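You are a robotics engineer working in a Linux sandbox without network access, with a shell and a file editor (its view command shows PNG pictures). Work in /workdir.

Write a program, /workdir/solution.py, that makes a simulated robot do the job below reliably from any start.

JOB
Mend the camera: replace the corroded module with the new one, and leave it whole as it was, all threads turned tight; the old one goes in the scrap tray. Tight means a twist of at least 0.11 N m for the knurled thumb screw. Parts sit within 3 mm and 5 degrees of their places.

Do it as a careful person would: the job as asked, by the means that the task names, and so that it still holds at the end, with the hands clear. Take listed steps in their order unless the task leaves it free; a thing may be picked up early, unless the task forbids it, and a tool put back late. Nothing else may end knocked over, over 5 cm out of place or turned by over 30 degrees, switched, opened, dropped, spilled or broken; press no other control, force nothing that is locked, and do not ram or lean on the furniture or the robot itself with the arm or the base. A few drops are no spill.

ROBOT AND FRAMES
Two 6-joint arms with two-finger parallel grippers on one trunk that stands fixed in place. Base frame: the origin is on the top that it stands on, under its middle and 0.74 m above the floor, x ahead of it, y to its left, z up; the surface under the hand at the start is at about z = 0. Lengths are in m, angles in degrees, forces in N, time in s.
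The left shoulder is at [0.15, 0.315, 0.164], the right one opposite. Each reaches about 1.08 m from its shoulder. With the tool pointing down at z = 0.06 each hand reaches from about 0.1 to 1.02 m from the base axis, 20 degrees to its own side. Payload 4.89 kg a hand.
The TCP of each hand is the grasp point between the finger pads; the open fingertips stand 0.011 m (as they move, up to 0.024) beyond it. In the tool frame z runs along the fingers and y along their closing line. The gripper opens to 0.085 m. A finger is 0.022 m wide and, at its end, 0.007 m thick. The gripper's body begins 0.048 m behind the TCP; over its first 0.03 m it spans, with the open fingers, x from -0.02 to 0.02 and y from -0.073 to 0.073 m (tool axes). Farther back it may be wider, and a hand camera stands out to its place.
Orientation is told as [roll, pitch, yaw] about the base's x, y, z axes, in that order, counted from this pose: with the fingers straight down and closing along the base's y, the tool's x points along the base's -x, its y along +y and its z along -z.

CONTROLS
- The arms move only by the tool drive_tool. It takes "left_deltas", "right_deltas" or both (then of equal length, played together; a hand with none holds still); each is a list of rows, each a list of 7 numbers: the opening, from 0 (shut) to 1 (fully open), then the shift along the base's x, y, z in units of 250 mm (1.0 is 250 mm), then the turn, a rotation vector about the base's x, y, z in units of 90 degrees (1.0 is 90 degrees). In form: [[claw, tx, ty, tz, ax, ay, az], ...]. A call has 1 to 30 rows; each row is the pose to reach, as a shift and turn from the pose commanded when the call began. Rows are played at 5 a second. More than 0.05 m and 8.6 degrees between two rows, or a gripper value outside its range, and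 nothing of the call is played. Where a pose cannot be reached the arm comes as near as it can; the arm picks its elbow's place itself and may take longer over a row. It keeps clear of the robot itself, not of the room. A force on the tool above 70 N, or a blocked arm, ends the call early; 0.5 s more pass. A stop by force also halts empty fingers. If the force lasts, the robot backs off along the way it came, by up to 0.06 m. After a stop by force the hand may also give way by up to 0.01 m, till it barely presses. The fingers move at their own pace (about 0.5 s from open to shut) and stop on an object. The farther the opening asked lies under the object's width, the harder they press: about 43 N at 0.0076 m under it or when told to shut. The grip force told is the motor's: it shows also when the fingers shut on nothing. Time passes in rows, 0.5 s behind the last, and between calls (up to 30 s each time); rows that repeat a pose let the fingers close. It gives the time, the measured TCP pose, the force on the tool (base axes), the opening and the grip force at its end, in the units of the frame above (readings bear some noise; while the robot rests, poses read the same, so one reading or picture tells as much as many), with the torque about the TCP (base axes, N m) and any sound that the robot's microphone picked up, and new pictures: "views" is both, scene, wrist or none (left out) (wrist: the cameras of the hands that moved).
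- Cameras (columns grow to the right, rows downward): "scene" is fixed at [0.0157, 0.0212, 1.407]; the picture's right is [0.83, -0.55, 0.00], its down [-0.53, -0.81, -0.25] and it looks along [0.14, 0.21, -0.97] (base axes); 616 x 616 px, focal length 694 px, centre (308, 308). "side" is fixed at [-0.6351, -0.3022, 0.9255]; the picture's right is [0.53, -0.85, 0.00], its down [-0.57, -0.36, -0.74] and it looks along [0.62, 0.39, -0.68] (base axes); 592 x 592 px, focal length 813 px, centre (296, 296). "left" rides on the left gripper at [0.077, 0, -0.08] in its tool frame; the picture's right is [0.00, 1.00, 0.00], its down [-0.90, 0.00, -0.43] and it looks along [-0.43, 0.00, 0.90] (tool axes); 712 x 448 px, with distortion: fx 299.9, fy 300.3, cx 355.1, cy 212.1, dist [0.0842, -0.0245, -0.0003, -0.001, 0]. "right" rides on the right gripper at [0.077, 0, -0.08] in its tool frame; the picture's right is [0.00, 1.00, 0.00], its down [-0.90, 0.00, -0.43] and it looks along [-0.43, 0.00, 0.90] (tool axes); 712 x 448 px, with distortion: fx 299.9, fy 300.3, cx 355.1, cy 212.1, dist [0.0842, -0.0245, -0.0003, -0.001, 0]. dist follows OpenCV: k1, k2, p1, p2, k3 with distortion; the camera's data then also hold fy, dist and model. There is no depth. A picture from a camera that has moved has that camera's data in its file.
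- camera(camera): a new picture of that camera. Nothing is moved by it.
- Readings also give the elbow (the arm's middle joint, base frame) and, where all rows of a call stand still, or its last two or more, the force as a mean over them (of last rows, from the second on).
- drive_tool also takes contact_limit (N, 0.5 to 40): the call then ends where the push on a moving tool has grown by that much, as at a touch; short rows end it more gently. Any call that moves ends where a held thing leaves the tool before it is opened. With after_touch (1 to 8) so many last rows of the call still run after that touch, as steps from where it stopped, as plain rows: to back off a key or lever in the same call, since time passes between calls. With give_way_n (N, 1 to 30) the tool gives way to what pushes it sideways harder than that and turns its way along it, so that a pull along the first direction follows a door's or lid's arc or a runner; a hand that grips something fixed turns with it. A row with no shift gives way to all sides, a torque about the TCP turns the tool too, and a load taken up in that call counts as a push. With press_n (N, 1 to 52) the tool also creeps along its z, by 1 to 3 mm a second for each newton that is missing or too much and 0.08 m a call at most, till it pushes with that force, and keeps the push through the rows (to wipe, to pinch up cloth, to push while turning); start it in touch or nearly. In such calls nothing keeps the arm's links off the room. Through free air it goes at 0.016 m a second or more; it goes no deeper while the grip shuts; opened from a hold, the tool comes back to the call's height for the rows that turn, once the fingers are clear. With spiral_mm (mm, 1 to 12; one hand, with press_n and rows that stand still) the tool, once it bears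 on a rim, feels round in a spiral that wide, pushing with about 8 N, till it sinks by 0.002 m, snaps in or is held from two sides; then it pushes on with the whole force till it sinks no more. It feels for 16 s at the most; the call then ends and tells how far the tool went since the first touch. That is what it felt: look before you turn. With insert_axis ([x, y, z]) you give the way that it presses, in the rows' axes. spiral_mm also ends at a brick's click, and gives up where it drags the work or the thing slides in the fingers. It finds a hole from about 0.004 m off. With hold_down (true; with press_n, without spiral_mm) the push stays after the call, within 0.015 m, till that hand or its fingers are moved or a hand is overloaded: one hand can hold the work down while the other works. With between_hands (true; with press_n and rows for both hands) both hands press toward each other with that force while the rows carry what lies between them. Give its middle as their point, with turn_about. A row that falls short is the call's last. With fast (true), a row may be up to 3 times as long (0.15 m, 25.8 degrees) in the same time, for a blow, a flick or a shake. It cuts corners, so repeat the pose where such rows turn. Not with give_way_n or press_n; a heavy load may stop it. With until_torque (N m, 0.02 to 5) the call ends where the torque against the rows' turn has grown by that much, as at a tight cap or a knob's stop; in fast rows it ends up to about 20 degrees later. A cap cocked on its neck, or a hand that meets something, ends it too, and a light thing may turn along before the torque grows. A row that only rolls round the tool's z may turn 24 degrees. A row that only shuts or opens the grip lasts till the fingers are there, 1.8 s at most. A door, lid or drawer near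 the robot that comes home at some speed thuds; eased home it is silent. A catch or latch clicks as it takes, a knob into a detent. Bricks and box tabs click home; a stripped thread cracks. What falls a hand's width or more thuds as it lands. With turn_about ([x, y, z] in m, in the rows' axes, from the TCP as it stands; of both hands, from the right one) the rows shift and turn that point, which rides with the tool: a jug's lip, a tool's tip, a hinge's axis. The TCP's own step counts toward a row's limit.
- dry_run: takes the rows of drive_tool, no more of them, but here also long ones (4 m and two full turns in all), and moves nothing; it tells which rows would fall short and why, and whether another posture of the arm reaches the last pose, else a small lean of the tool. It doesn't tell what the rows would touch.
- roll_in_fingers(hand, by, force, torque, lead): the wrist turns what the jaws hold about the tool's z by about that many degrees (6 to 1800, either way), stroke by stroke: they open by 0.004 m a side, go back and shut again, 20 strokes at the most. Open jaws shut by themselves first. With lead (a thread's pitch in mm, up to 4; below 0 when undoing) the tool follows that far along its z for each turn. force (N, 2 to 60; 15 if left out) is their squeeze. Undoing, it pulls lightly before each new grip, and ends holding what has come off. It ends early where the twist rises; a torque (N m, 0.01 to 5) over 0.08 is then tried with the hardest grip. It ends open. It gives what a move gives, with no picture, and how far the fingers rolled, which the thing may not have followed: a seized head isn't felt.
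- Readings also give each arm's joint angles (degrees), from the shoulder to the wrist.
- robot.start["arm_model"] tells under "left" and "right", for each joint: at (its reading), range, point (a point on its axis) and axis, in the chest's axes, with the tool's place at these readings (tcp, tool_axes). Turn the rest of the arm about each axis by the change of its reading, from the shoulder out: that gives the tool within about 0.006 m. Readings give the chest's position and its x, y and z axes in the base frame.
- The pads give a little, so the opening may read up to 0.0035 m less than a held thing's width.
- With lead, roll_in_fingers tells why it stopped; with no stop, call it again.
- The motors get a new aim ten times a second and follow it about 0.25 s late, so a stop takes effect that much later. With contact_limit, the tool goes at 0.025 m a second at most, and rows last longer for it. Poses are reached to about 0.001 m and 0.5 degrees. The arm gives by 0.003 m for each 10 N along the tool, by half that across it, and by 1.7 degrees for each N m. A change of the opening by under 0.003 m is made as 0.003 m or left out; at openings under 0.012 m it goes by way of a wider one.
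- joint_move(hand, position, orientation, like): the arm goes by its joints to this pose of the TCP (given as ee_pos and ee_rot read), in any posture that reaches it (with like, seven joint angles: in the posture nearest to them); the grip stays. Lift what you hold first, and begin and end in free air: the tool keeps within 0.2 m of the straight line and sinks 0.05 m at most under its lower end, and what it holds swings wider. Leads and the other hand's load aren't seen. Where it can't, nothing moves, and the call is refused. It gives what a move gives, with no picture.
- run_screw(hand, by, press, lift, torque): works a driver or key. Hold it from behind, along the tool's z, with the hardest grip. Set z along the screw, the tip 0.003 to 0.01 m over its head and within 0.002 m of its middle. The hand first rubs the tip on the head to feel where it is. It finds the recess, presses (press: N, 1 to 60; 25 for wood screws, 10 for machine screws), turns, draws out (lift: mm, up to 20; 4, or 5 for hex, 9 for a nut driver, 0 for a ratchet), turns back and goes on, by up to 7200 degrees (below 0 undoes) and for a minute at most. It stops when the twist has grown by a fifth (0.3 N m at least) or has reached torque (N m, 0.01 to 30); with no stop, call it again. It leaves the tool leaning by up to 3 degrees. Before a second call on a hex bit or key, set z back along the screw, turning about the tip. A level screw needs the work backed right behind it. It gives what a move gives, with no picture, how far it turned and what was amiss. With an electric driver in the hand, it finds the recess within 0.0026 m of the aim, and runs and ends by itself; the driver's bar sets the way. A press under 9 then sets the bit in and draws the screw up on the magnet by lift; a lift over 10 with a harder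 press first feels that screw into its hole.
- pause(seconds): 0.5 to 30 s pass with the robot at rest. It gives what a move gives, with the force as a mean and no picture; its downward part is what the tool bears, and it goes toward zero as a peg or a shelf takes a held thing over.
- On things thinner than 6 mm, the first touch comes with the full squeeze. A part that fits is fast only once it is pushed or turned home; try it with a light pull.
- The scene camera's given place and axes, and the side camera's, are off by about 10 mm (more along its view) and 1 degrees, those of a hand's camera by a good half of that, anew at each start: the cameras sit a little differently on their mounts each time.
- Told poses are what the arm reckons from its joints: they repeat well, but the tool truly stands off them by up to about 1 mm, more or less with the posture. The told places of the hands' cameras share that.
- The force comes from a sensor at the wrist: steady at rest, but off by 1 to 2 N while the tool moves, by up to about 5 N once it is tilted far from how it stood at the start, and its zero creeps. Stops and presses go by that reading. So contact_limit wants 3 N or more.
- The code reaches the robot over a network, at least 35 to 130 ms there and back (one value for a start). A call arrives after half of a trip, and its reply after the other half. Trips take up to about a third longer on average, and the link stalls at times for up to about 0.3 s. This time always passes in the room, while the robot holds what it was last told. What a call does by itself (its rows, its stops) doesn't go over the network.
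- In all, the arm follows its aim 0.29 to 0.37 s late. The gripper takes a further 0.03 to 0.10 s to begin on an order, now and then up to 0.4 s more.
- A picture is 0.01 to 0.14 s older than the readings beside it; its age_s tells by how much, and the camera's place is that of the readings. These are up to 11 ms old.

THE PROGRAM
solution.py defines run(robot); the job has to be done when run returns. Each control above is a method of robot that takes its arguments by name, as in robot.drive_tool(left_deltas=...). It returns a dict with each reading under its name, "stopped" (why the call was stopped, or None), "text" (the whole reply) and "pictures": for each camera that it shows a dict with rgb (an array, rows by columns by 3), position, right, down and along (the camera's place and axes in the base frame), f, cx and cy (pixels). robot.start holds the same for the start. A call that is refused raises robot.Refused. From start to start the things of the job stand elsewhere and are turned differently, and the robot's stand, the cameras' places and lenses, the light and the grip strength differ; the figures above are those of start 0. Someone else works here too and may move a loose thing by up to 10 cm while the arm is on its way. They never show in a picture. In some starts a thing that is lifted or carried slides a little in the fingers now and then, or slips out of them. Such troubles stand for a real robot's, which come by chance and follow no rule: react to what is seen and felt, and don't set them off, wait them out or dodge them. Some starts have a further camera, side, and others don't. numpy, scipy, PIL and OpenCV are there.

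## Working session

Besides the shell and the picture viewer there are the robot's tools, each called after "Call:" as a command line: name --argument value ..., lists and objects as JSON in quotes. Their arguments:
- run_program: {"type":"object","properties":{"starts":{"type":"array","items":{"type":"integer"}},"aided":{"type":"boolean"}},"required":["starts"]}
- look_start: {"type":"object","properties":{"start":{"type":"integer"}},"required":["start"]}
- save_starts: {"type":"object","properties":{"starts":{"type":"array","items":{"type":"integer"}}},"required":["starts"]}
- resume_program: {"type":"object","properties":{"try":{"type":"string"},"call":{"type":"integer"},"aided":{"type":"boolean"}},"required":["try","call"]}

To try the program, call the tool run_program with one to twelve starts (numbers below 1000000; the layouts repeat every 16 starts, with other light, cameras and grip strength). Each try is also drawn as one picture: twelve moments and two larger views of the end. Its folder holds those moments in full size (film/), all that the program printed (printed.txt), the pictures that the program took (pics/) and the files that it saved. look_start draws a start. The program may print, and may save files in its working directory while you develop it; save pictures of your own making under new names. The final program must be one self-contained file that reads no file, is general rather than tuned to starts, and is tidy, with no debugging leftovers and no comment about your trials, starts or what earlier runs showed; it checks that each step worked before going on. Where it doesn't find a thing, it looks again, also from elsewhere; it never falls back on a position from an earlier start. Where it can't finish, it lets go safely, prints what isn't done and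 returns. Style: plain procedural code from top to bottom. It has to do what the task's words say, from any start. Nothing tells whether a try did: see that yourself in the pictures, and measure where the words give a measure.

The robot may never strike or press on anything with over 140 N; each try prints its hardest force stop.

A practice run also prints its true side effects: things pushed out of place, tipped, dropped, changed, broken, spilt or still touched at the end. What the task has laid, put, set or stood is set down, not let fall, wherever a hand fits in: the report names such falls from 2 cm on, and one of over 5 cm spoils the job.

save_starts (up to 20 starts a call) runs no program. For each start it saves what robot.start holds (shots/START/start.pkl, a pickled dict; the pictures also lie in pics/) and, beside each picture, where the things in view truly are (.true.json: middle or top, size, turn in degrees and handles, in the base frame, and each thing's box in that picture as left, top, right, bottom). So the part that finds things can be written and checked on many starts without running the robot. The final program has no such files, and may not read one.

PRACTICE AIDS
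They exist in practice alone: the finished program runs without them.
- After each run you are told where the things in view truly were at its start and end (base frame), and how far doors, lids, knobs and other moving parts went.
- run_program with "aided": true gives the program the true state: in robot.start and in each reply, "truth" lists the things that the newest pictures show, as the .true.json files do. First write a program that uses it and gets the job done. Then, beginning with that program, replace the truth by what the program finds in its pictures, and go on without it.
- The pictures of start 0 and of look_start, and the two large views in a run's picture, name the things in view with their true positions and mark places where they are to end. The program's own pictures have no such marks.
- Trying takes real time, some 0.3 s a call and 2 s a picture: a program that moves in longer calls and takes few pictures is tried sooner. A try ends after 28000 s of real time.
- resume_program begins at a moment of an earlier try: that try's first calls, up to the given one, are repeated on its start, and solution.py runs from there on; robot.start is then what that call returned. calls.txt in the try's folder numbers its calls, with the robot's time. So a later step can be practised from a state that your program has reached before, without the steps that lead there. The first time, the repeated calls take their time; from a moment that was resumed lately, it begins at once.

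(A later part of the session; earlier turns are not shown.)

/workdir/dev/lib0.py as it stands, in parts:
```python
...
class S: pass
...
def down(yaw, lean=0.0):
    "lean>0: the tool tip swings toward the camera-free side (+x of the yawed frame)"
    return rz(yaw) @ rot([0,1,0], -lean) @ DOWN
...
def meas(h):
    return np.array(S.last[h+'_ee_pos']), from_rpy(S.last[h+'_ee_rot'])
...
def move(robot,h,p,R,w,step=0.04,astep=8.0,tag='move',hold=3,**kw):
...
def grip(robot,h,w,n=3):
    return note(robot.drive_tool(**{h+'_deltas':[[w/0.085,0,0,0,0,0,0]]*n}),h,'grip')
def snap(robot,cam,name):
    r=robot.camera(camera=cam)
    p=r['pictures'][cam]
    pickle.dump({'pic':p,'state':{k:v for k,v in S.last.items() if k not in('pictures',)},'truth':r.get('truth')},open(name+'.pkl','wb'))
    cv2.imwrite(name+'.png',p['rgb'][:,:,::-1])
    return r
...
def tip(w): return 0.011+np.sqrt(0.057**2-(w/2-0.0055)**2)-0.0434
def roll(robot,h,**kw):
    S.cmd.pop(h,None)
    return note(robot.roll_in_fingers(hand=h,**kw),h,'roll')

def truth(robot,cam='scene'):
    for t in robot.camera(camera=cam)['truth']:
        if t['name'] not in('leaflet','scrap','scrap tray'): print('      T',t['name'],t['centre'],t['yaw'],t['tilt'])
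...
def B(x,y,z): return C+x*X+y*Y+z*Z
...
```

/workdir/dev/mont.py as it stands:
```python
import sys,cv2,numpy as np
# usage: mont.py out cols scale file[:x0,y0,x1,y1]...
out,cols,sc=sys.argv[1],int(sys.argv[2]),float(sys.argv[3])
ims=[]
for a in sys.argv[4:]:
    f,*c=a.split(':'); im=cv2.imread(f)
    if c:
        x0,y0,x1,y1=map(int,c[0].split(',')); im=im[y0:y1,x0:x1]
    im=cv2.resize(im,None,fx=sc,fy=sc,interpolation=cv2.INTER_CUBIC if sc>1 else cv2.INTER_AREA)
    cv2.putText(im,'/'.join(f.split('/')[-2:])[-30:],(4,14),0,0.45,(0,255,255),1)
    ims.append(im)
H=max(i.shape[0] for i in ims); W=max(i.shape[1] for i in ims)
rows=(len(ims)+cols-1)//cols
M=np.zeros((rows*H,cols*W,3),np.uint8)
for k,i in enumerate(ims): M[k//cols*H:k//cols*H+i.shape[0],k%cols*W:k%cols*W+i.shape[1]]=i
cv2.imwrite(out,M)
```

```bash
cd /workdir; ls; ls dev runs; tail -5 runs/006_start1/calls.txt; cat dev/lib0.py; cat dev/e8.py
```

```text
dev
pics
runs
shots
solution.py
start0
dev:
ba.py
dry_lim.pkl
e1.py
e2.py
e3.py
e4.py
e5.py
e6.py
e7.py
e8.py
k1.py
k2.py
k3.py
kin.py
lib0.py
m1.npy
m1z.npy
mont.py
v1.py
vis.py

runs:
002_start1
003_start1
004_start1
005_start1
006_start1
007_start0
007_start15
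007_start2
007_start8
008_start15
009_start1
182 419.4 s drive_tool
183 419.4 s camera
184 419.6 s camera
185 421.5 s drive_tool
186 421.6 s camera
import numpy as np, cv2, pickle, time
from scipy.spatial.transform import Rotation as Rot

DOWN = np.diag([-1.0, 1.0, -1.0])
class S: pass
S.last=None
def rz(a): return Rot.from_euler('z', a, degrees=True).as_matrix()
def rot(axis, a): return Rot.from_rotvec(np.asarray(axis,float)/np.linalg.norm(axis)*np.radians(a)).as_matrix()
def from_rpy(e): return Rot.from_euler('xyz', e, degrees=True).as_matrix() @ DOWN
def to_rpy(R): return Rot.from_matrix(R @ DOWN).as_euler('xyz', degrees=True)
def down(yaw, lean=0.0):
    "lean>0: the tool tip swings toward the camera-free side (+x of the yawed frame)"
    return rz(yaw) @ rot([0,1,0], -lean) @ DOWN
def fk(model, q, chest=(0,0,0.164)):
    R=np.eye(3); t=np.zeros(3); pts=[]; axs=[]
    for i in range(7):
        p=R@np.array(model['point'][i])+t; a=R@np.array(model['axis'][i])
        pts.append(p+chest); axs.append(a)
        if i==2: continue
        Q=rot(a,q[i]-model['at'][i]); R=Q@R; t=Q@(t-p)+p
    return R@np.array(model['tcp'])+t+chest, R@np.array(model['tool_axes']).T, pts, axs
S.cmd={}
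def meas(h):
    return np.array(S.last[h+'_ee_pos']), from_rpy(S.last[h+'_ee_rot'])
def pose(h):
    return S.cmd[h] if h in S.cmd else meas(h)
def note(r,h,tag=''):
    S.last=r
    print(tag,'t',r['t'],r[h+'_ee_pos'],r[h+'_ee_rot'],'F',r[h+'_force'],'T',r[h+'_torque'],'w',r[h+'_gripper_width'],'gf',r[h+'_gripper_force'],'q7',r[h+'_joint angles'][6],'STOP' if r['stopped'] else '')
    std=('t:','left_','right_','chest','left joints','right joints','stops so far')
    ex=[l for l in r['text'].split('\n') if not l.startswith(std)]
    if ex: print('    |',' | '.join(ex))
    return r
def rows_to(h,p,R,g,step=0.04,astep=8.0,hold=1):
    p0,R0=pose(h)
    d=np.asarray(p)-p0; rv=Rot.from_matrix(R@R0.T).as_rotvec(degrees=True)
    n=max(1,int(np.ceil(max(np.linalg.norm(d)/step,np.linalg.norm(rv)/astep))))
    return [[float(g),*map(float,d*k/n/0.25),*map(float,rv*k/n/90)] for k in list(range(1,n+1))+[n]*hold]
def move(robot,h,p,R,w,step=0.04,astep=8.0,tag='move',hold=3,**kw):
    while True:
        rows=rows_to(h,p,R,w/0.085,step,astep,hold)
        p0,R0=pose(h)
        r=note(robot.drive_tool(**{h+'_deltas':rows[:30]},**kw),h,tag)
        e=rows[:30][-1]
        S.cmd[h]=(p0+np.array(e[1:4])*0.25, Rot.from_rotvec(np.array(e[4:])*90,degrees=True).as_matrix()@R0)
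        if r['stopped'] or 'out of reach' in r['text'] or 'press_n' in kw or 'give_way_n' in kw: S.cmd.pop(h)
        if len(rows)<=30 or r['stopped']: return r
def grip(robot,h,w,n=3):
    return note(robot.drive_tool(**{h+'_deltas':[[w/0.085,0,0,0,0,0,0]]*n}),h,'grip')
def snap(robot,cam,name):
    r=robot.camera(camera=cam)
    p=r['pictures'][cam]
    pickle.dump({'pic':p,'state':{k:v for k,v in S.last.items() if k not in('pictures',)},'truth':r.get('truth')},open(name+'.pkl','wb'))
    cv2.imwrite(name+'.png',p['rgb'][:,:,::-1])
    return r
def jmove(robot,h,q):
    p,R,_,_=fk(robot.start['arm_model'][h],q); S.cmd.pop(h,None)
    return note(robot.joint_move(hand=h,position=[float(x) for x in p],orientation=[float(x) for x in to_rpy(R)],like=[float(x) for x in q]),h,'jmove')
def thing(T,name,k=0):
    return [t for t in T if t['name']==name][k]
def tip(w): return 0.011+np.sqrt(0.057**2-(w/2-0.0055)**2)-0.0434
def roll(robot,h,**kw):
    S.cmd.pop(h,None)
    return note(robot.roll_in_fingers(hand=h,**kw),h,'roll')

def truth(robot,cam='scene'):
    for t in robot.camera(camera=cam)['truth']:
        if t['name'] not in('leaflet','scrap','scrap tray'): print('      T',t['name'],t['centre'],t['yaw'],t['tilt'])
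C=np.array([0.225,-0.27,0]); X=np.array([.70711,-.70711,0]); Y=np.array([.70711,.70711,0]); Z=np.array([0,0,1.])
def B(x,y,z): return C+x*X+y*Y+z*Z
def twist(robot,h,deg,dz,w,**kw):
    n=int(np.ceil(abs(deg)/22)); p0,R0=pose(h)
    rows=[[w/0.085,0,0,dz*k/n/0.25,0,0,deg*k/n/90] for k in range(1,n+1)]
    r=note(robot.drive_tool(**{h+'_deltas':rows},**kw),h,'twist')
    S.cmd[h]=(p0+[0,0,dz],rz(deg)@R0)
    if r['stopped']: S.cmd.pop(h)
    return r
def mpose(c,lens,upv,R,s,z):
    return c+s*lens+z*upv-tip(0.03)*R[:,2]
def run(robot):
    S.last=robot.start
    h='left'
    # stand the old one on its plug
    move(robot,h,B(0.13,-0.1,0.09),down(-45),0.022)
    move(robot,h,B(0.13,-0.1,0.045),down(-45),0.022)
    move(robot,h,B(0.13,-0.1,0.033),down(-45),0.022,contact_limit=4,step=0.002)
    grip(robot,h,0.045); move(robot,h,B(0.13,-0.1,0.12),down(-45),0.045); truth(robot,h)
    c=np.array([0.3502,-0.3693,0.015]); lens=rz(146)[:,0]
    move(robot,h,B(0.15,0.0,0.14),down(-130),0.04)
    R=down(-214,-45); p=mpose(c,lens,Z,R,-0.005,-0.005)
    move(robot,h,p+[0,0,0.1],down(-214),0.04)
    move(robot,h,p+[0,0,0.1],R,0.04)
    move(robot,h,p-0.03*R[:,2],R,0.04); snap(robot,h,'n0')
    move(robot,h,p,R,0.04,contact_limit=4); snap(robot,h,'n1')
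    grip(robot,h,0.02,3)
    move(robot,h,p+[0,0,0.12],R,0.02); snap(robot,h,'n2'); truth(robot,h)
    move(robot,h,p+[0,0,0.12],down(-214,0),0.02)
    move(robot,h,B(0,0,0.15),down(-130,0),0.02)
    move(robot,h,B(0,0,0.15),down(-45,0),0.02)
    R=down(-45,45); p=mpose(B(0.0002,-0.0005,0.045),Z,-X,R,-0.005,-0.005)
    move(robot,h,p+[0,0,0.06],R,0.02); truth(robot,h)
    move(robot,h,p+[0,0,0.012],R,0.02); snap(robot,h,'n3'); truth(robot,h)
    for k in range(12):
        r=move(robot,h,p+[0,0,0.009-0.0015*k],R,0.02,hold=1)
        if r['left_force'][2]>40 or 'click' in r['text']: break
    truth(robot,h); snap(robot,h,'n4')
    move(robot,h,meas(h)[0],R,0.02); grip(robot,h,0.045); truth(robot,h)
    move(robot,h,p+[0,0,0.07],R,0.045)
    move(robot,h,B(0.03,0,0.12),down(-45),0.085); snap(robot,h,'n5'); truth(robot,h)
```

```bash
cd /workdir; cat dev/kin.py; cat dev/vis.py; cat dev/k3.py
```

```text
import numpy as np
from scipy.spatial.transform import Rotation as Rot
UP=np.array([0.,0.,1.])
DOWN = np.diag([-1.0, 1.0, -1.0])
def rz(a): return Rot.from_euler('z', a, degrees=True).as_matrix()
def rot(axis, a): return Rot.from_rotvec(np.asarray(axis,float)/np.linalg.norm(axis)*np.radians(a)).as_matrix()
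def down(yaw, lean=0.0): return rz(yaw) @ rot([0,1,0], -lean) @ DOWN
def tip(w): return 0.011+np.sqrt(0.057**2-(w/2-0.0055)**2)-0.0434
SIDE={'left':1,'right':-1}
BASE={'left':np.array([0.06,0.42,0.164]),'right':np.array([0.06,-0.42,0.164])}
UPPER,FORE,OFFS,SHOULDER,W1,W2,W3=0.425,0.392,0.134,0.138,0.127,0.1,0.242
def wrap(a): return (a+180)%360-180
def ik(h,p,R,flip=1):
    s=SIDE[h]; M=np.diag([1,s,1]); b=M@BASE[h]; p=M@p; z=M@R[:,2]; x=M@R[:,0]
    W=p-W3*z; d=W-b; r=np.hypot(d[0],d[1])
    if r<OFFS+0.01: return None
    a=np.arctan2(d[1],d[0])+np.arcsin(OFFS/r)
    er=np.array([np.cos(a),np.sin(a),0]); el=np.array([np.sin(a),-np.cos(a),0])
    n=np.cross(el,z); sn=np.linalg.norm(n)
    if sn<0.2: return None
    n=flip*n/sn
    P5=W-W2*n; P4=P5-W1*el
    u,v=(P4-b)@er,(P4-b)[2]; L=np.hypot(u,v)
    c=(L*L-UPPER**2-FORE**2)/(2*UPPER*FORE)
    if abs(c)>1: return None
    q4=np.arccos(c); q2=np.arctan2(u,v)-np.arctan2(FORE*np.sin(q4),UPPER+FORE*np.cos(q4))
    E=b+UPPER*(np.sin(q2)*er+np.cos(q2)*UP)
    q5=q2+q4-np.arctan2(n@er,n[2])+np.pi/2
    q6=np.arctan2(np.cross(el,z)@n,el@z)
    q7=np.arctan2(-x@np.cross(n,z),-x@n)
    q=np.degrees([-a,q2,0,q4,q5,q6,q7]); q[4]=(q[4]+70)%360-70; q[0]=wrap(q[0])
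    return q,[M@k for k in (b,E,P4,P5,W,el,n,z)]
def beads(a,b,r,step=0.02):
    n=int(np.linalg.norm(b-a)/step)+2
    return np.c_[np.linspace(a,b,n),np.full(n,r)]
def links(J):
    b,E,P4,P5,W,el,n,z=J
    return [beads(b-0.1*UP,b+0.01*UP,0.062),beads(b,b+0.15*el,0.062),beads(b+SHOULDER*el,E+SHOULDER*el,0.054),beads(E+0.15*el,E,0.062),
            beads(E,P4,0.042),beads(P4-0.015*el,P5,0.045),beads(P5-0.015*n,W,0.045),beads(W-0.015*z,W+0.11*z,0.041)]
def hand(w):
    t=tip(w); y=w/2; B=[]
    for s in (-1,1):
        for x in (-0.0075,0,0.0075):
            B+=[(x,s*(y+0.0035),t-0.0035-k*0.006,0.004+0.0005*k) for k in range(6)]
        for x in (-0.008,0.008):
            B+=[(x,s*(y+0.013+(0.05-y*0.7-0.013+0.008)*k),t-0.046+(-0.07-t+0.046)*k,0.013) for k in (0,.33,.66,1)]
    B+=[(0,y,z,0.022) for y in (-0.025,0,0.025) for z in (-0.068,-0.088)]
    B+=[(0,0,-0.115,0.039),(-0.038,0,-0.088,0.022),(-0.038,0,-0.106,0.022),(0.083,0,-0.094,0.02),(0.055,0,-0.108,0.01)]
    return np.array(B)
def body(h,p,R,w,flip=1):
    k=ik(h,p,R,flip)
    if k is None: return None
    H=hand(w); H=np.c_[H[:,:3]@R.T+p,H[:,3]]
    return k[0],links(k[1])+[H]
def box_d(P,c,half):
    d=np.abs(P-c)-half; return np.linalg.norm(np.maximum(d,0),axis=1)+np.minimum(d.max(1),0)
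def seg_d(P,a,b):
    a=np.array(a);b=np.array(b); t=np.clip((P-a)@(b-a)/((b-a)@(b-a)),0,1); return np.linalg.norm(P-a-t[:,None]*(b-a),axis=1)
def cyl_d(P,c,r,top):
    return box_d(np.c_[np.hypot(P[:,0]-c[0],P[:,1]-c[1]),P[:,2]],0,np.array([r,top]))
import numpy as np, cv2, pickle, json
def load(f):
    d=pickle.load(open(f,'rb')); return d['pic'] if 'pic' in d else d
def axes(p): return np.array([p['right'],p['down'],p['along']],float)
def proj(p,X):
    X=np.asarray(X,float); c=(X-p['position'])@axes(p).T
    x=c[...,0]/c[...,2]; y=c[...,1]/c[...,2]
    if 'dist' in p:
        k1,k2,p1,p2,k3=p['dist']; r2=x*x+y*y; g=1+r2*(k1+r2*(k2+r2*k3))
        x,y=x*g+2*p1*x*y+p2*(r2+2*x*x), y*g+p1*(r2+2*y*y)+2*p2*x*y
    return np.stack([p['f']*x+p['cx'],p.get('fy',p['f'])*y+p['cy']],-1)
def ray(p,uv):
    K=np.array([[p['f'],0,p['cx']],[0,p.get('fy',p['f']),p['cy']],[0,0,1]])
    n=cv2.undistortPointsIter(np.array(uv,float).reshape(-1,1,2),K,np.array(p.get('dist',np.zeros(5)),float),None,None,(3,30,1e-9)).reshape(-1,2)
    d=np.c_[n,np.ones(len(n))]@axes(p); return d/np.linalg.norm(d,axis=1,keepdims=True)
def onz(p,uv,z):
    d=ray(p,uv); return p['position']+d*((z-p['position'][2])/d[:,2:3])
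def tri(obs):
    A=np.zeros((3,3)); b=np.zeros(3)
    for p,uv in obs:
        d=ray(p,uv)[0]; M=np.eye(3)-np.outer(d,d); A+=M; b+=M@p['position']
    X=np.linalg.solve(A,b); return X,[np.round(proj(p,X)-uv,1) for p,uv in obs]
def frame(c,yaw):
    a=np.radians(yaw); return np.array(c,float),np.array([[np.cos(a),np.sin(a),0],[-np.sin(a),np.cos(a),0],[0,0,1]])
def rect(p,F,z,box,res):
    c,A=F; xs=np.arange(box[0],box[1],res); ys=np.arange(box[3],box[2],-res)
    X,Y=np.meshgrid(xs,ys); P=c+np.stack([X,Y,np.full_like(X,z)],-1)@A
    uv=proj(p,P).astype(np.float32)
    return cv2.remap(p['rgb'],uv[...,0],uv[...,1],cv2.INTER_CUBIC)
def grid(im,box,res,step=0.01):
    im=im.copy()
    for x in np.arange(np.ceil(box[0]/step)*step,box[1],step):
        u=int(round((x-box[0])/res)); cv2.putText(im,f'{x*1000:.0f}',(u-8,10),0,0.33,(255,255,0),1)
        for y in np.arange(np.ceil(box[2]/step)*step,box[3],step):
            v=int(round((box[3]-y)/res)); cv2.circle(im,(u,v),1,(255,0,0),-1)
    for y in np.arange(np.ceil(box[2]/step)*step,box[3],step):
        cv2.putText(im,f'{y*1000:.0f}',(0,int(round((box[3]-y)/res))+4),0,0.33,(255,255,0),1)
    return im
def save(f,im): cv2.imwrite(f,im[:,:,::-1])
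from scipy.spatial.transform import Rotation as Rot
def fix(p,m):
    "m: shift (3, camera axes) and turn (3, camera axes)"
    A=axes(p); U,_,V=np.linalg.svd(A); A=U@V
    q=dict(p); q['position']=p['position']+m[:3]@A
    A2=Rot.from_rotvec(m[3:]).as_matrix().T@A
    q['right'],q['down'],q['along']=A2
    return q
from kin import *
import pickle,json
from lib0 import fk
def layout(s):
    d=pickle.load(open(f'../shots/{s}/start.pkl','rb')); T={}
    for c in d['pictures']:
        for t in json.load(open(f'../shots/{s}/pics/000_{c}.true.json'))['things']: T[t['name']]=t
    if 'leaflet' not in T: T['leaflet']=dict(centre=[-0.31,-0.02,0],yaw=105)
    return d,T
def leaf_d(P,c,yaw):
    L=(P-[c[0],c[1],0])@rz(yaw)
    f=(L[:,1]+0.0965)*-0.892+L[:,2]*0.451; b=(L[:,1]-0.0965)*0.976+L[:,2]*0.219
    d=np.maximum(np.maximum(f,b),L[:,2]-0.265); e=np.abs(L[:,0])-0.21
    return np.where((d>0)&(e>0),np.hypot(d,e),np.maximum(d,e))
RANGE=np.array([[-170,170],[-95,112],[-9,9],[2,164],[-66,273],[-170,170],[-175,175]])
def clear(h,p,R,w,T,oth,flip=1):
    b=body(h,p,R,w,flip)
    if b is None or (b[0]<RANGE[:,0]+2).any() or (b[0]>RANGE[:,1]-2).any(): return -1,'reach'
    L=b[1]; B=np.vstack(L[2:]); P=B[:,:3]; o='left' if h=='right' else 'right'
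    F=np.vstack(L[5:]); F2=np.vstack(L[7:]);
    pair=lambda A,C:(np.linalg.norm(A[:,None,:3]-C[None,:,:3],axis=2)-A[:,3:]-C[:,3]).min()
    ds=dict(base=(cyl_d(P,(0,0),0.05,0.045)-B[:,3]).min()-.003,plate=(box_d(P,[-0.035,0,0.088],[0.095,0.028,0.014])-B[:,3]).min(),post=(seg_d(P,[-0.006,0,0.1],[-0.16,0,0.8])-0.016-B[:,3]).min()-.006,
      foot=min((cyl_d(F[:,:3],BASE[k],0.076,0.1)-F[:,3]).min() for k in BASE)-.008,other=pair(B,oth)-0.012,leaf=(leaf_d(P,T['leaflet']['centre'],T['leaflet']['yaw'])-B[:,3]).min()-0.01,
      self=min(pair(F,np.vstack(L[:3])),pair(L[8],L[4]))-0.012)
    k=min(ds,key=ds.get); return ds[k],k
def spans(v,ys):
    out=[];a=None
    for y,ok in zip(list(ys)+[999],list(v)+[False]):
        if ok and a is None: a=y
        if not ok and a is not None: out.append((int(a),int(last))); a=None
        last=y
    return out
if __name__=='__main__':
  for s in range(16):
    d,T=layout(s); c=np.array(T['dome cover']['centre'])*[1,1,0]; yaw=T['dome cover']['yaw']
    far='left' if c[1]<0 else 'right'; near='right' if c[1]<0 else 'left'
    print('== start',s,far)
    for h,o,flip in ((far,near,1),(near,far,1),(near,far,-1)):
        if h==near and s not in(0,1,2,8,15): continue
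        p,R,_,_=fk(d['arm_model'][o],[125,-30,0,25,0,90,0]); b,E=BASE[o],None
        _,_,pts,ax=fk(d['arm_model'][o],[125,-30,0,25,0,90,0]); el=(pts[1]-b)/.138
        oth=np.vstack(links([b,pts[3],pts[4],pts[5],pts[6]-0.1*R[:,2],el,(pts[6]-0.1*R[:,2]-pts[5])/.1,R[:,2]]))
        ys=np.arange(-180,180,15); out=[]
        for name,x,z,w in(('s+',.062,.07,.026),('s-',-.062,.07,.026),('c',0,.062,.074)):
            v=[clear(h,c+rz(yaw)@[x,0,z],down(yaw+y),w,T,oth,flip) for y in ys]
            out.append(f"{name} {spans([a[0]>0 for a in v],ys)} {max(v)[0]*1000:.0f}{max(v)[1]}")
        v=[clear(h,np.array(T['scrap']['top'])+[0,0,.03],down(y),.045,T,oth,flip) for y in ys]; out.append(f"tray {max(v)[0]*1000:.0f}{max(v)[1]}")
        m=T['new module']; v=max(clear(h,np.array(m['centre'])+[0,0,.015],down(m['yaw']+y),.042,T,oth,flip) for y in(0,180)); 
        v2=max((clear(h,np.array(m['centre'])+[0,0,.015],down(m['yaw']+y,l),.042,T,oth,flip),l) for y in(0,180) for l in(-30,-15,15,30,45)); out.append(f"mod {v[0]*1000:.0f}{v[1]} / {v2[0][0]*1000:.0f}{v2[0][1]}@{v2[1]}")
        v=[clear(h,c+[0,0,.06],down(yaw+y,-25),.042,T,oth,flip) for y in(0,180)]; out.append('tilt '+' '.join(f'{a[0]*1000:.0f}{a[1]}' for a in v))
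        print('  ',h[0],flip,' | '.join(out))
```

```bash
cd /workdir; cat dev/lib0.py dev/e8.py > solution.py
```

```text
(no output)
```

Call:
resume_program --try "006_start1" --call 186 --aided true

```text
start 1: the program ran to its end; ended at 485 s after 46 calls; force stops 0; side effects: none; picture: runs/010_start1/film.png
truly, at the start (base frame, m): infrared lamp ring middle [0.225, -0.27, 0.053], turned -45.0 degrees; lens shroud middle [0.225, -0.27, 0.046], turned -45.0 degrees; dome cover middle [0.225, -0.27, 0.062], turned -45.0 degrees; new module middle [0.35, -0.369, 0.015], turned 146.0 degrees; knurled thumb screw middle [0.181, -0.226, 0.043], turned -45.0 degrees; knurled thumb screw middle [0.269, -0.314, 0.043], turned -45.0 degrees; corroded module middle [0.225, -0.27, 0.045], turned -45.0 degrees; scrap top [0.53, -0.409, 0.004], turned -83.0 degrees; leaflet middle [0.457, -0.058, 0.133], turned -44.0 degrees
truly, at the end (base frame, m): infrared lamp ring middle [0.394, -0.271, 0.005], turned -46.0 degrees; lens shroud middle [0.26, -0.149, 0.018], turned -40.0 degrees; dome cover middle [0.147, -0.065, 0.028], turned -45.0 degrees; new module middle [0.225, -0.27, 0.045], turned 135.0 degrees; knurled thumb screw middle [0.035, -0.127, 0.021], turned -45.0 degrees; knurled thumb screw middle [0.071, -0.163, 0.021], turned -45.0 degrees; corroded module middle [0.246, -0.432, 0.021], turned -45.0 degrees; scrap top [0.53, -0.409, 0.004], turned -83.0 degrees; leaflet middle [0.457, -0.058, 0.133], turned -44.0 degrees; scrap tray middle [0.53, -0.409, 0.013], turned -83.0 degrees
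.0625] [0.0, -45.3, -45.2] F [-1.2, 1.3, 5.0] T [-0.28, -0.45, 0.1] w 0.0299 gf 40.5 q7 20.0 
move t 470.1 [0.2164, -0.2616, 0.0624] [-0.1, -45.4, -45.2] F [-1.6, 2.1, 7.5] T [-0.3, -0.5, 0.12] w 0.0299 gf 41.0 q7 20.0 
move t 471.2 [0.2161, -0.2616, 0.0623] [-0.1, -45.5, -45.1] F [-1.2, 2.3, 9.2] T [-0.3, -0.48, 0.09] w 0.0299 gf 40.7 q7 20.0 
move t 472.4 [0.216, -0.2615, 0.0622] [-0.1, -45.7, -45.1] F [-1.3, 3.3, 13.5] T [-0.34, -0.54, 0.11] w 0.0299 gf 40.7 q7 20.0 
move t 473.5 [0.2159, -0.2615, 0.0622] [-0.1, -45.9, -45.1] F [-1.2, 3.3, 15.7] T [-0.32, -0.55, 0.13] w 0.0299 gf 40.6 q7 20.0 
move t 474.7 [0.2158, -0.2614, 0.062] [-0.2, -46.1, -44.8] F [-1.4, 4.5, 19.3] T [-0.41, -0.61, 0.09] w 0.0299 gf 40.7 q7 20.2 
move t 475.8 [0.2159, -0.2613, 0.0587] [-0.2, -45.7, -44.9] F [-1.1, 2.4, 14.2] T [-0.3, -0.57, 0.12] w 0.0299 gf 41.1 q7 20.2 
      T infrared lamp ring [0.394, -0.271, 0.005] -46.0 0
      T lens shroud [0.26, -0.149, 0.018] -40.0 0
      T dome cover [0.147, -0.065, 0.028] -45.0 0
      T new module [0.225, -0.27, 0.046] 135.0 1
      T knurled thumb screw [0.035, -0.127, 0.021] -45.0 1
      T knurled thumb screw [0.071, -0.163, 0.021] -45.0 0
      T corroded module [0.246, -0.432, 0.021] -45.0 0
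move t 477.5 [0.2161, -0.2617, 0.0575] [0.0, -44.7, -45.1] F [-1.1, -0.4, -9.0] T [-0.2, -0.3, 0.07] w 0.0299 gf 40.7 q7 20.3 
grip t 479.9 [0.2161, -0.2616, 0.0575] [0.0, -44.8, -45.1] F [-1.4, 0.1, -2.8] T [-0.21, -0.34, 0.07] w 0.0447 gf 0.0 q7 20.3 
      T infrared lamp ring [0.394, -0.271, 0.005] -46.0 0
      T lens shroud [0.26, -0.149, 0.018] -40.0 0
      T dome cover [0.147, -0.065, 0.028] -45.0 0
      T new module [0.225, -0.27, 0.045] 135.0 0
      T knurled thumb screw [0.035, -0.127, 0.021] -45.0 1
      T knurled thumb screw [0.071, -0.163, 0.021] -45.0 0
      T corroded module [0.246, -0.432, 0.021] -45.0 0
move t 481.8 [0.2162, -0.2616, 0.1277] [0.0, -44.8, -45.1] F [-1.6, 0.5, -3.7] T [-0.32, -0.42, 0.06] w 0.0447 gf 0.1 q7 20.3 
move t 484.3 [0.2457, -0.2913, 0.1207] [0.1, 0.1, -44.9] F [0.3, 0.1, 0.9] T [0.0, 0.07, 0.0] w 0.0848 gf 0.1 q7 19.9 
      T infrared lamp ring [0.394, -0.271, 0.005] -46.0 0
      T lens shroud [0.26, -0.149, 0.018] -40.0 0
      T dome cover [0.147, -0.065, 0.028] -45.0 0
      T new module [0.225, -0.27, 0.045] 135.0 0
      T knurled thumb screw [0.035, -0.127, 0.021] -45.0 1
      T knurled thumb screw [0.071, -0.163, 0.021] -45.0 0
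      T corroded module [0.246, -0.432, 0.021] -45.0 0
```

```bash
cd /workdir; cat runs/010_start1/printed.txt | grep -v '^      T \(infra\|lens\|dome\|knurl\)'; ls runs/010_start1; cd runs/010_start1; python3 ../../dev/mont.py /tmp/m.png 3 0.8 n0.png n1.png n2.png n3.png n4.png n5.png
```

```text
move t 423.4 [0.2459, -0.4284, 0.0904] [0.0, -0.2, -45.0] F [0.5, 1.0, -0.5] T [-0.12, 0.08, 0.0] w 0.0299 gf 35.7 q7 23.8 
    | left hand out of reach, approached as far as the arm can: row 4 (row 4: the arm would meet the other arm; short by 0.004 m and 0.0 degrees)
move t 425.1 [0.2467, -0.4328, 0.0446] [0.1, 0.0, -45.0] F [0.4, 0.1, 0.8] T [-0.01, 0.07, 0.0] w 0.0299 gf 35.9 q7 23.8 
move t 427.1 [0.2468, -0.4329, 0.0366] [0.1, -0.1, -45.0] F [0.3, 0.4, 1.5] T [-0.05, 0.02, 0.01] w 0.0299 gf 35.3 q7 23.8 STOP
    | stopped in row 7 (left hand): the force on the tool changed by as much as was asked; the commanded pose now lies on the row's line, as far along as the tool got
grip t 428.7 [0.2467, -0.4329, 0.0366] [0.1, -0.1, -45.0] F [0.1, 0.0, 0.3] T [0.0, 0.02, 0.0] w 0.0447 gf 0.0 q7 23.9 
move t 429.8 [0.2464, -0.4329, 0.0779] [0.1, -0.1, -45.0] F [0.4, 0.5, 0.2] T [-0.06, 0.06, -0.01] w 0.0447 gf 0.1 q7 23.9 
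    | left hand out of reach, approached as far as the arm can: row 2 (row 2: the arm would meet the other arm; short by 0.014 m and 0.0 degrees)
      T new module [0.35, -0.369, 0.015] 146.0 90
      T corroded module [0.246, -0.432, 0.021] -45.0 0
move t 433.5 [0.3306, -0.3758, 0.1409] [0.1, 0.4, -129.9] F [0.1, 0.5, 0.5] T [-0.07, 0.03, 0.01] w 0.04 gf 0.0 q7 -67.8 
move t 437.0 [0.3401, -0.3628, 0.1275] [-0.2, 0.1, 146.1] F [0.1, -0.1, 0.6] T [0.01, 0.03, 0.01] w 0.04 gf 0.1 q7 -152.8 
move t 439.6 [0.3406, -0.3629, 0.1271] [0.1, 45.2, 146.0] F [-1.7, -0.4, -2.8] T [-0.12, -0.41, 0.11] w 0.04 gf 0.0 q7 -154.9 
move t 441.5 [0.3225, -0.3509, 0.0485] [0.1, 45.2, 146.0] F [-1.5, 0.1, -2.6] T [-0.14, -0.36, 0.08] w 0.04 gf 0.1 q7 -154.0 
move t 444.1 [0.3402, -0.3623, 0.0276] [0.1, 45.2, 146.0] F [-2.0, -0.4, -3.1] T [-0.15, -0.46, 0.15] w 0.0395 gf 0.1 q7 -154.9 
grip t 445.8 [0.3402, -0.3623, 0.0276] [0.1, 45.2, 146.0] F [-2.0, -0.1, -2.5] T [-0.17, -0.45, 0.11] w 0.0299 gf 40.8 q7 -154.9 
move t 447.7 [0.3402, -0.3624, 0.1475] [0.1, 45.1, 146.0] F [-1.9, -0.3, -3.6] T [-0.16, -0.47, 0.11] w 0.0299 gf 40.5 q7 -154.9 
      T new module [0.35, -0.369, 0.135] 50.0 90
      T corroded module [0.246, -0.432, 0.021] -45.0 0
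move t 450.5 [0.34, -0.3625, 0.1471] [-0.1, 0.2, 146.0] F [0.9, 0.1, 0.0] T [-0.02, 0.13, 0.01] w 0.0299 gf 41.0 q7 -152.9 
move t 454.0 [0.2248, -0.27, 0.1507] [-0.1, -0.1, -130.1] F [0.6, 0.1, 0.0] T [0.0, 0.09, 0.01] w 0.0299 gf 40.8 q7 -64.5 
move t 457.5 [0.2246, -0.2699, 0.1504] [-0.1, -0.1, -45.2] F [0.5, 0.2, 0.4] T [-0.03, 0.07, 0.0] w 0.0299 gf 41.2 q7 20.5 
move t 460.1 [0.216, -0.2618, 0.1174] [0.0, -44.9, -45.3] F [-1.1, 0.1, -2.9] T [-0.19, -0.31, 0.05] w 0.0299 gf 40.5 q7 20.1 
      T new module [0.225, -0.271, 0.105] 135.0 0
      T corroded module [0.246, -0.432, 0.021] -45.0 0
move t 461.9 [0.2162, -0.2619, 0.0695] [0.0, -44.9, -45.3] F [-0.9, 0.7, -3.2] T [-0.27, -0.3, 0.0] w 0.0299 gf 40.7 q7 20.1 
      T new module [0.225, -0.271, 0.057] 135.0 0
      T corroded module [0.246, -0.432, 0.021] -45.0 0
move t 463.2 [0.216, -0.2619, 0.0663] [0.0, -44.9, -45.3] F [-1.3, 0.6, -3.4] T [-0.27, -0.35, 0.04] w 0.0299 gf 40.7 q7 20.1 
move t 464.4 [0.2164, -0.2618, 0.0647] [0.1, -44.9, -45.3] F [-0.9, 0.6, -2.3] T [-0.21, -0.36, 0.08] w 0.0299 gf 40.9 q7 20.0 
move t 465.5 [0.2162, -0.2619, 0.0641] [0.0, -45.0, -45.3] F [-1.1, -0.1, -0.7] T [-0.22, -0.4, 0.11] w 0.0299 gf 40.6 q7 20.0 
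move t 466.7 [0.2162, -0.2618, 0.0636] [0.0, -45.1, -45.3] F [-1.1, 0.2, 1.1] T [-0.26, -0.4, 0.1] w 0.0299 gf 41.0 q7 20.0 
move t 467.8 [0.2165, -0.2616, 0.0629] [0.0, -45.2, -45.2] F [-1.2, 0.6, 2.7] T [-0.27, -0.44, 0.11] w 0.0299 gf 40.9 q7 20.0 
move t 469.0 [0.2165, -0.2616, 0.0625] [0.0, -45.3, -45.2] F [-1.2, 1.3, 5.0] T [-0.28, -0.45, 0.1] w 0.0299 gf 40.5 q7 20.0 
move t 470.1 [0.2164, -0.2616, 0.0624] [-0.1, -45.4, -45.2] F [-1.6, 2.1, 7.5] T [-0.3, -0.5, 0.12] w 0.0299 gf 41.0 q7 20.0 
move t 471.2 [0.2161, -0.2616, 0.0623] [-0.1, -45.5, -45.1] F [-1.2, 2.3, 9.2] T [-0.3, -0.48, 0.09] w 0.0299 gf 40.7 q7 20.0 
move t 472.4 [0.216, -0.2615, 0.0622] [-0.1, -45.7, -45.1] F [-1.3, 3.3, 13.5] T [-0.34, -0.54, 0.11] w 0.0299 gf 40.7 q7 20.0 
move t 473.5 [0.2159, -0.2615, 0.0622] [-0.1, -45.9, -45.1] F [-1.2, 3.3, 15.7] T [-0.32, -0.55, 0.13] w 0.0299 gf 40.6 q7 20.0 
move t 474.7 [0.2158, -0.2614, 0.062] [-0.2, -46.1, -44.8] F [-1.4, 4.5, 19.3] T [-0.41, -0.61, 0.09] w 0.0299 gf 40.7 q7 20.2 
move t 475.8 [0.2159, -0.2613, 0.0587] [-0.2, -45.7, -44.9] F [-1.1, 2.4, 14.2] T [-0.3, -0.57, 0.12] w 0.0299 gf 41.1 q7 20.2 
      T new module [0.225, -0.27, 0.046] 135.0 1
      T corroded module [0.246, -0.432, 0.021] -45.0 0
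move t 477.5 [0.2161, -0.2617, 0.0575] [0.0, -44.7, -45.1] F [-1.1, -0.4, -9.0] T [-0.2, -0.3, 0.07] w 0.0299 gf 40.7 q7 20.3 
grip t 479.9 [0.2161, -0.2616, 0.0575] [0.0, -44.8, -45.1] F [-1.4, 0.1, -2.8] T [-0.21, -0.34, 0.07] w 0.0447 gf 0.0 q7 20.3 
      T new module [0.225, -0.27, 0.045] 135.0 0
      T corroded module [0.246, -0.432, 0.021] -45.0 0
move t 481.8 [0.2162, -0.2616, 0.1277] [0.0, -44.8, -45.1] F [-1.6, 0.5, -3.7] T [-0.32, -0.42, 0.06] w 0.0447 gf 0.1 q7 20.3 
move t 484.3 [0.2457, -0.2913, 0.1207] [0.1, 0.1, -44.9] F [0.3, 0.1, 0.9] T [0.0, 0.07, 0.0] w 0.0848 gf 0.1 q7 19.9 
      T new module [0.225, -0.27, 0.045] 135.0 0
      T corroded module [0.246, -0.432, 0.021] -45.0 0
calls.txt
film
film.png
n0.pkl
n0.png
n1.pkl
n1.png
n2.pkl
n2.png
n3.pkl
n3.png
n4.pkl
n4.png
n5.pkl
n5.png
pics
printed.txt
solution.py
```

View /tmp/m.png

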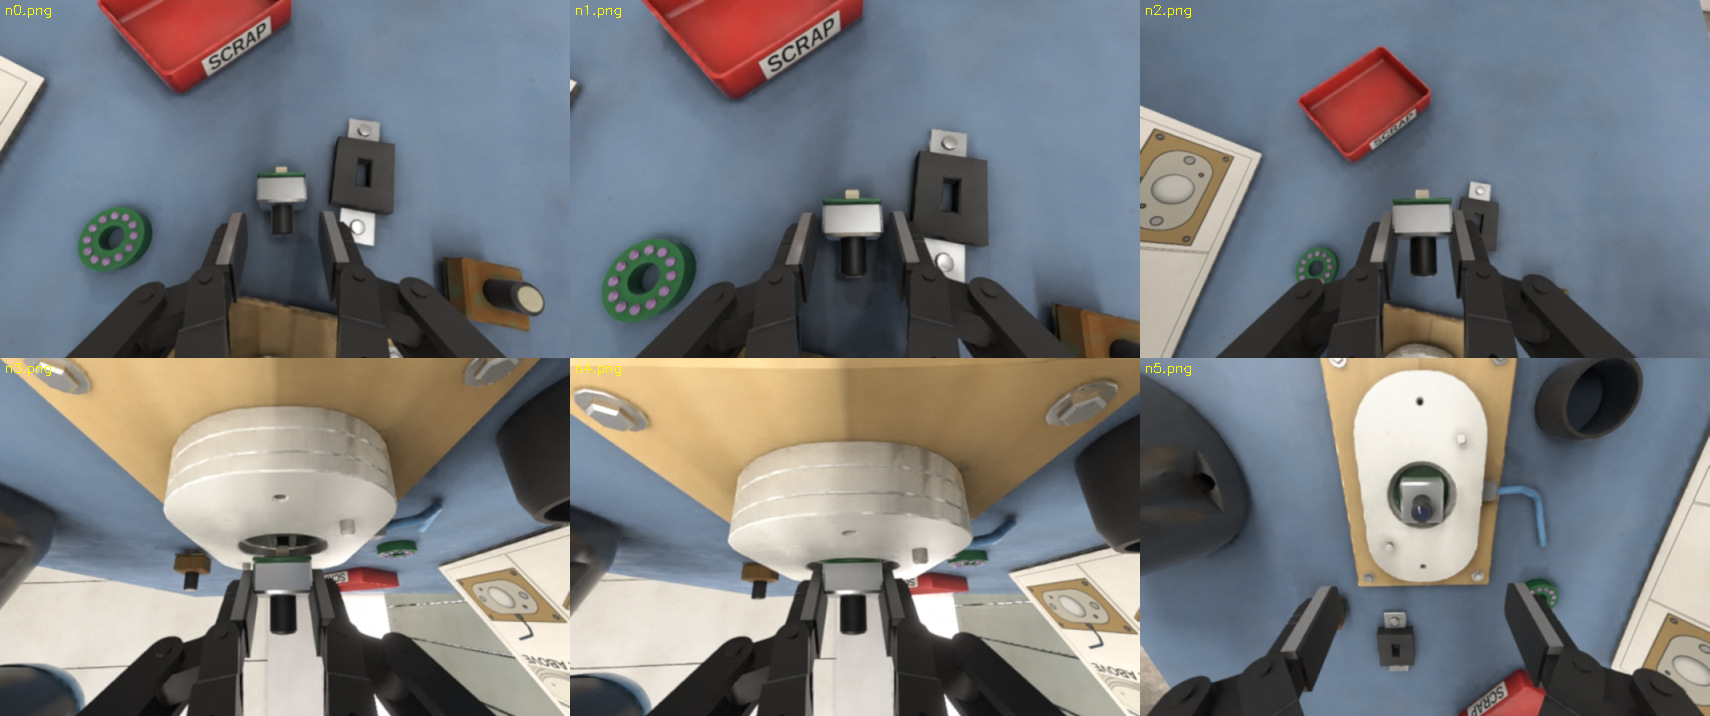

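```bash
cd /workdir; tail -1 runs/010_start1/calls.txt; cat > dev/e9.py <<'EOF'
def carry(robot,h,a,za,b,zb,w,yaw,tag):
    a=np.array([a[0],a[1],0]); b=np.array([b[0],b[1],0]); R=down(yaw); o=min(w+0.016,0.085); t=tip(w)
    move(robot,h,a+[0,0,0.14],R,o); snap(robot,h,tag+'_a')
    move(robot,h,a+[0,0,za+t+0.015],R,o)
    move(robot,h,a+[0,0,za+t],R,o,contact_limit=5)
    grip(robot,h,w-0.008)
    move(robot,h,a+[0,0,0.15],R,w-0.008); snap(robot,h,tag+'_h')
    move(robot,h,b+[0,0,0.15],R,w-0.008); snap(robot,h,tag+'_b')
    move(robot,h,b+[0,0,zb+t+0.03],R,w-0.008); snap(robot,h,tag+'_c')
    move(robot,h,b+[0,0,zb+t-0.004],R,w-0.008,contact_limit=5,step=0.002)
    grip(robot,h,o)
    move(robot,h,b+[0,0,0.14],R,o); snap(robot,h,tag+'_d'); truth(robot,'scene')
def run(robot):
    S.last=robot.start
    h='left'
    T=robot.camera(camera='scene')['truth']+robot.camera(camera='left')['truth']
    move(robot,h,B(0.03,0,0.14),down(-45),0.054)
    carry(robot,h,(0.394,-0.271),0.002,C,0.050,0.038,-45,'ring')
    carry(robot,h,(0.26,-0.149),0.018,C,0.046,0.050,-45,'shr')
    carry(robot,h,(0.147,-0.065),0.012,C,0.046,0.058,-45,'cov')
    for k,(a,b) in enumerate(((B(-0.235,-0.033,0),B(-0.062,0,0)),(B(-0.185,-0.033,0),B(0.062,0,0)))):
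        R=down(-45)
        move(robot,h,a+[0,0,0.14],R,0.03); move(robot,h,a+[0,0,0.06],R,0.03)
        move(robot,h,a+[0,0,0.0475],R,0.03,contact_limit=5); grip(robot,h,0.009)
        move(robot,h,a+[0,0,0.14],R,0.009); snap(robot,h,f's{k}h')
        move(robot,h,b+[0,0,0.14],R,0.009); move(robot,h,b+[0,0,0.09],R,0.009); snap(robot,h,f's{k}a')
        move(robot,h,b+[0,0,0.066],R,0.009,contact_limit=4,step=0.002); truth(robot,h)
        for j in range(3):
            r=roll(robot,h,by=1800 if k==0 else 1080,force=30,lead=0.7,torque=0.16); truth(robot,h)
            if 'twist' in r['text'] or 'tight' in r['text']: break
        p,_=meas(h); grip(robot,h,0.03); move(robot,h,p+[0,0,0.07],meas(h)[1],0.03)
    truth(robot)
EOF
cat dev/lib0.py dev/e9.py > solution.py
```

```text
232 484.5 s camera
```

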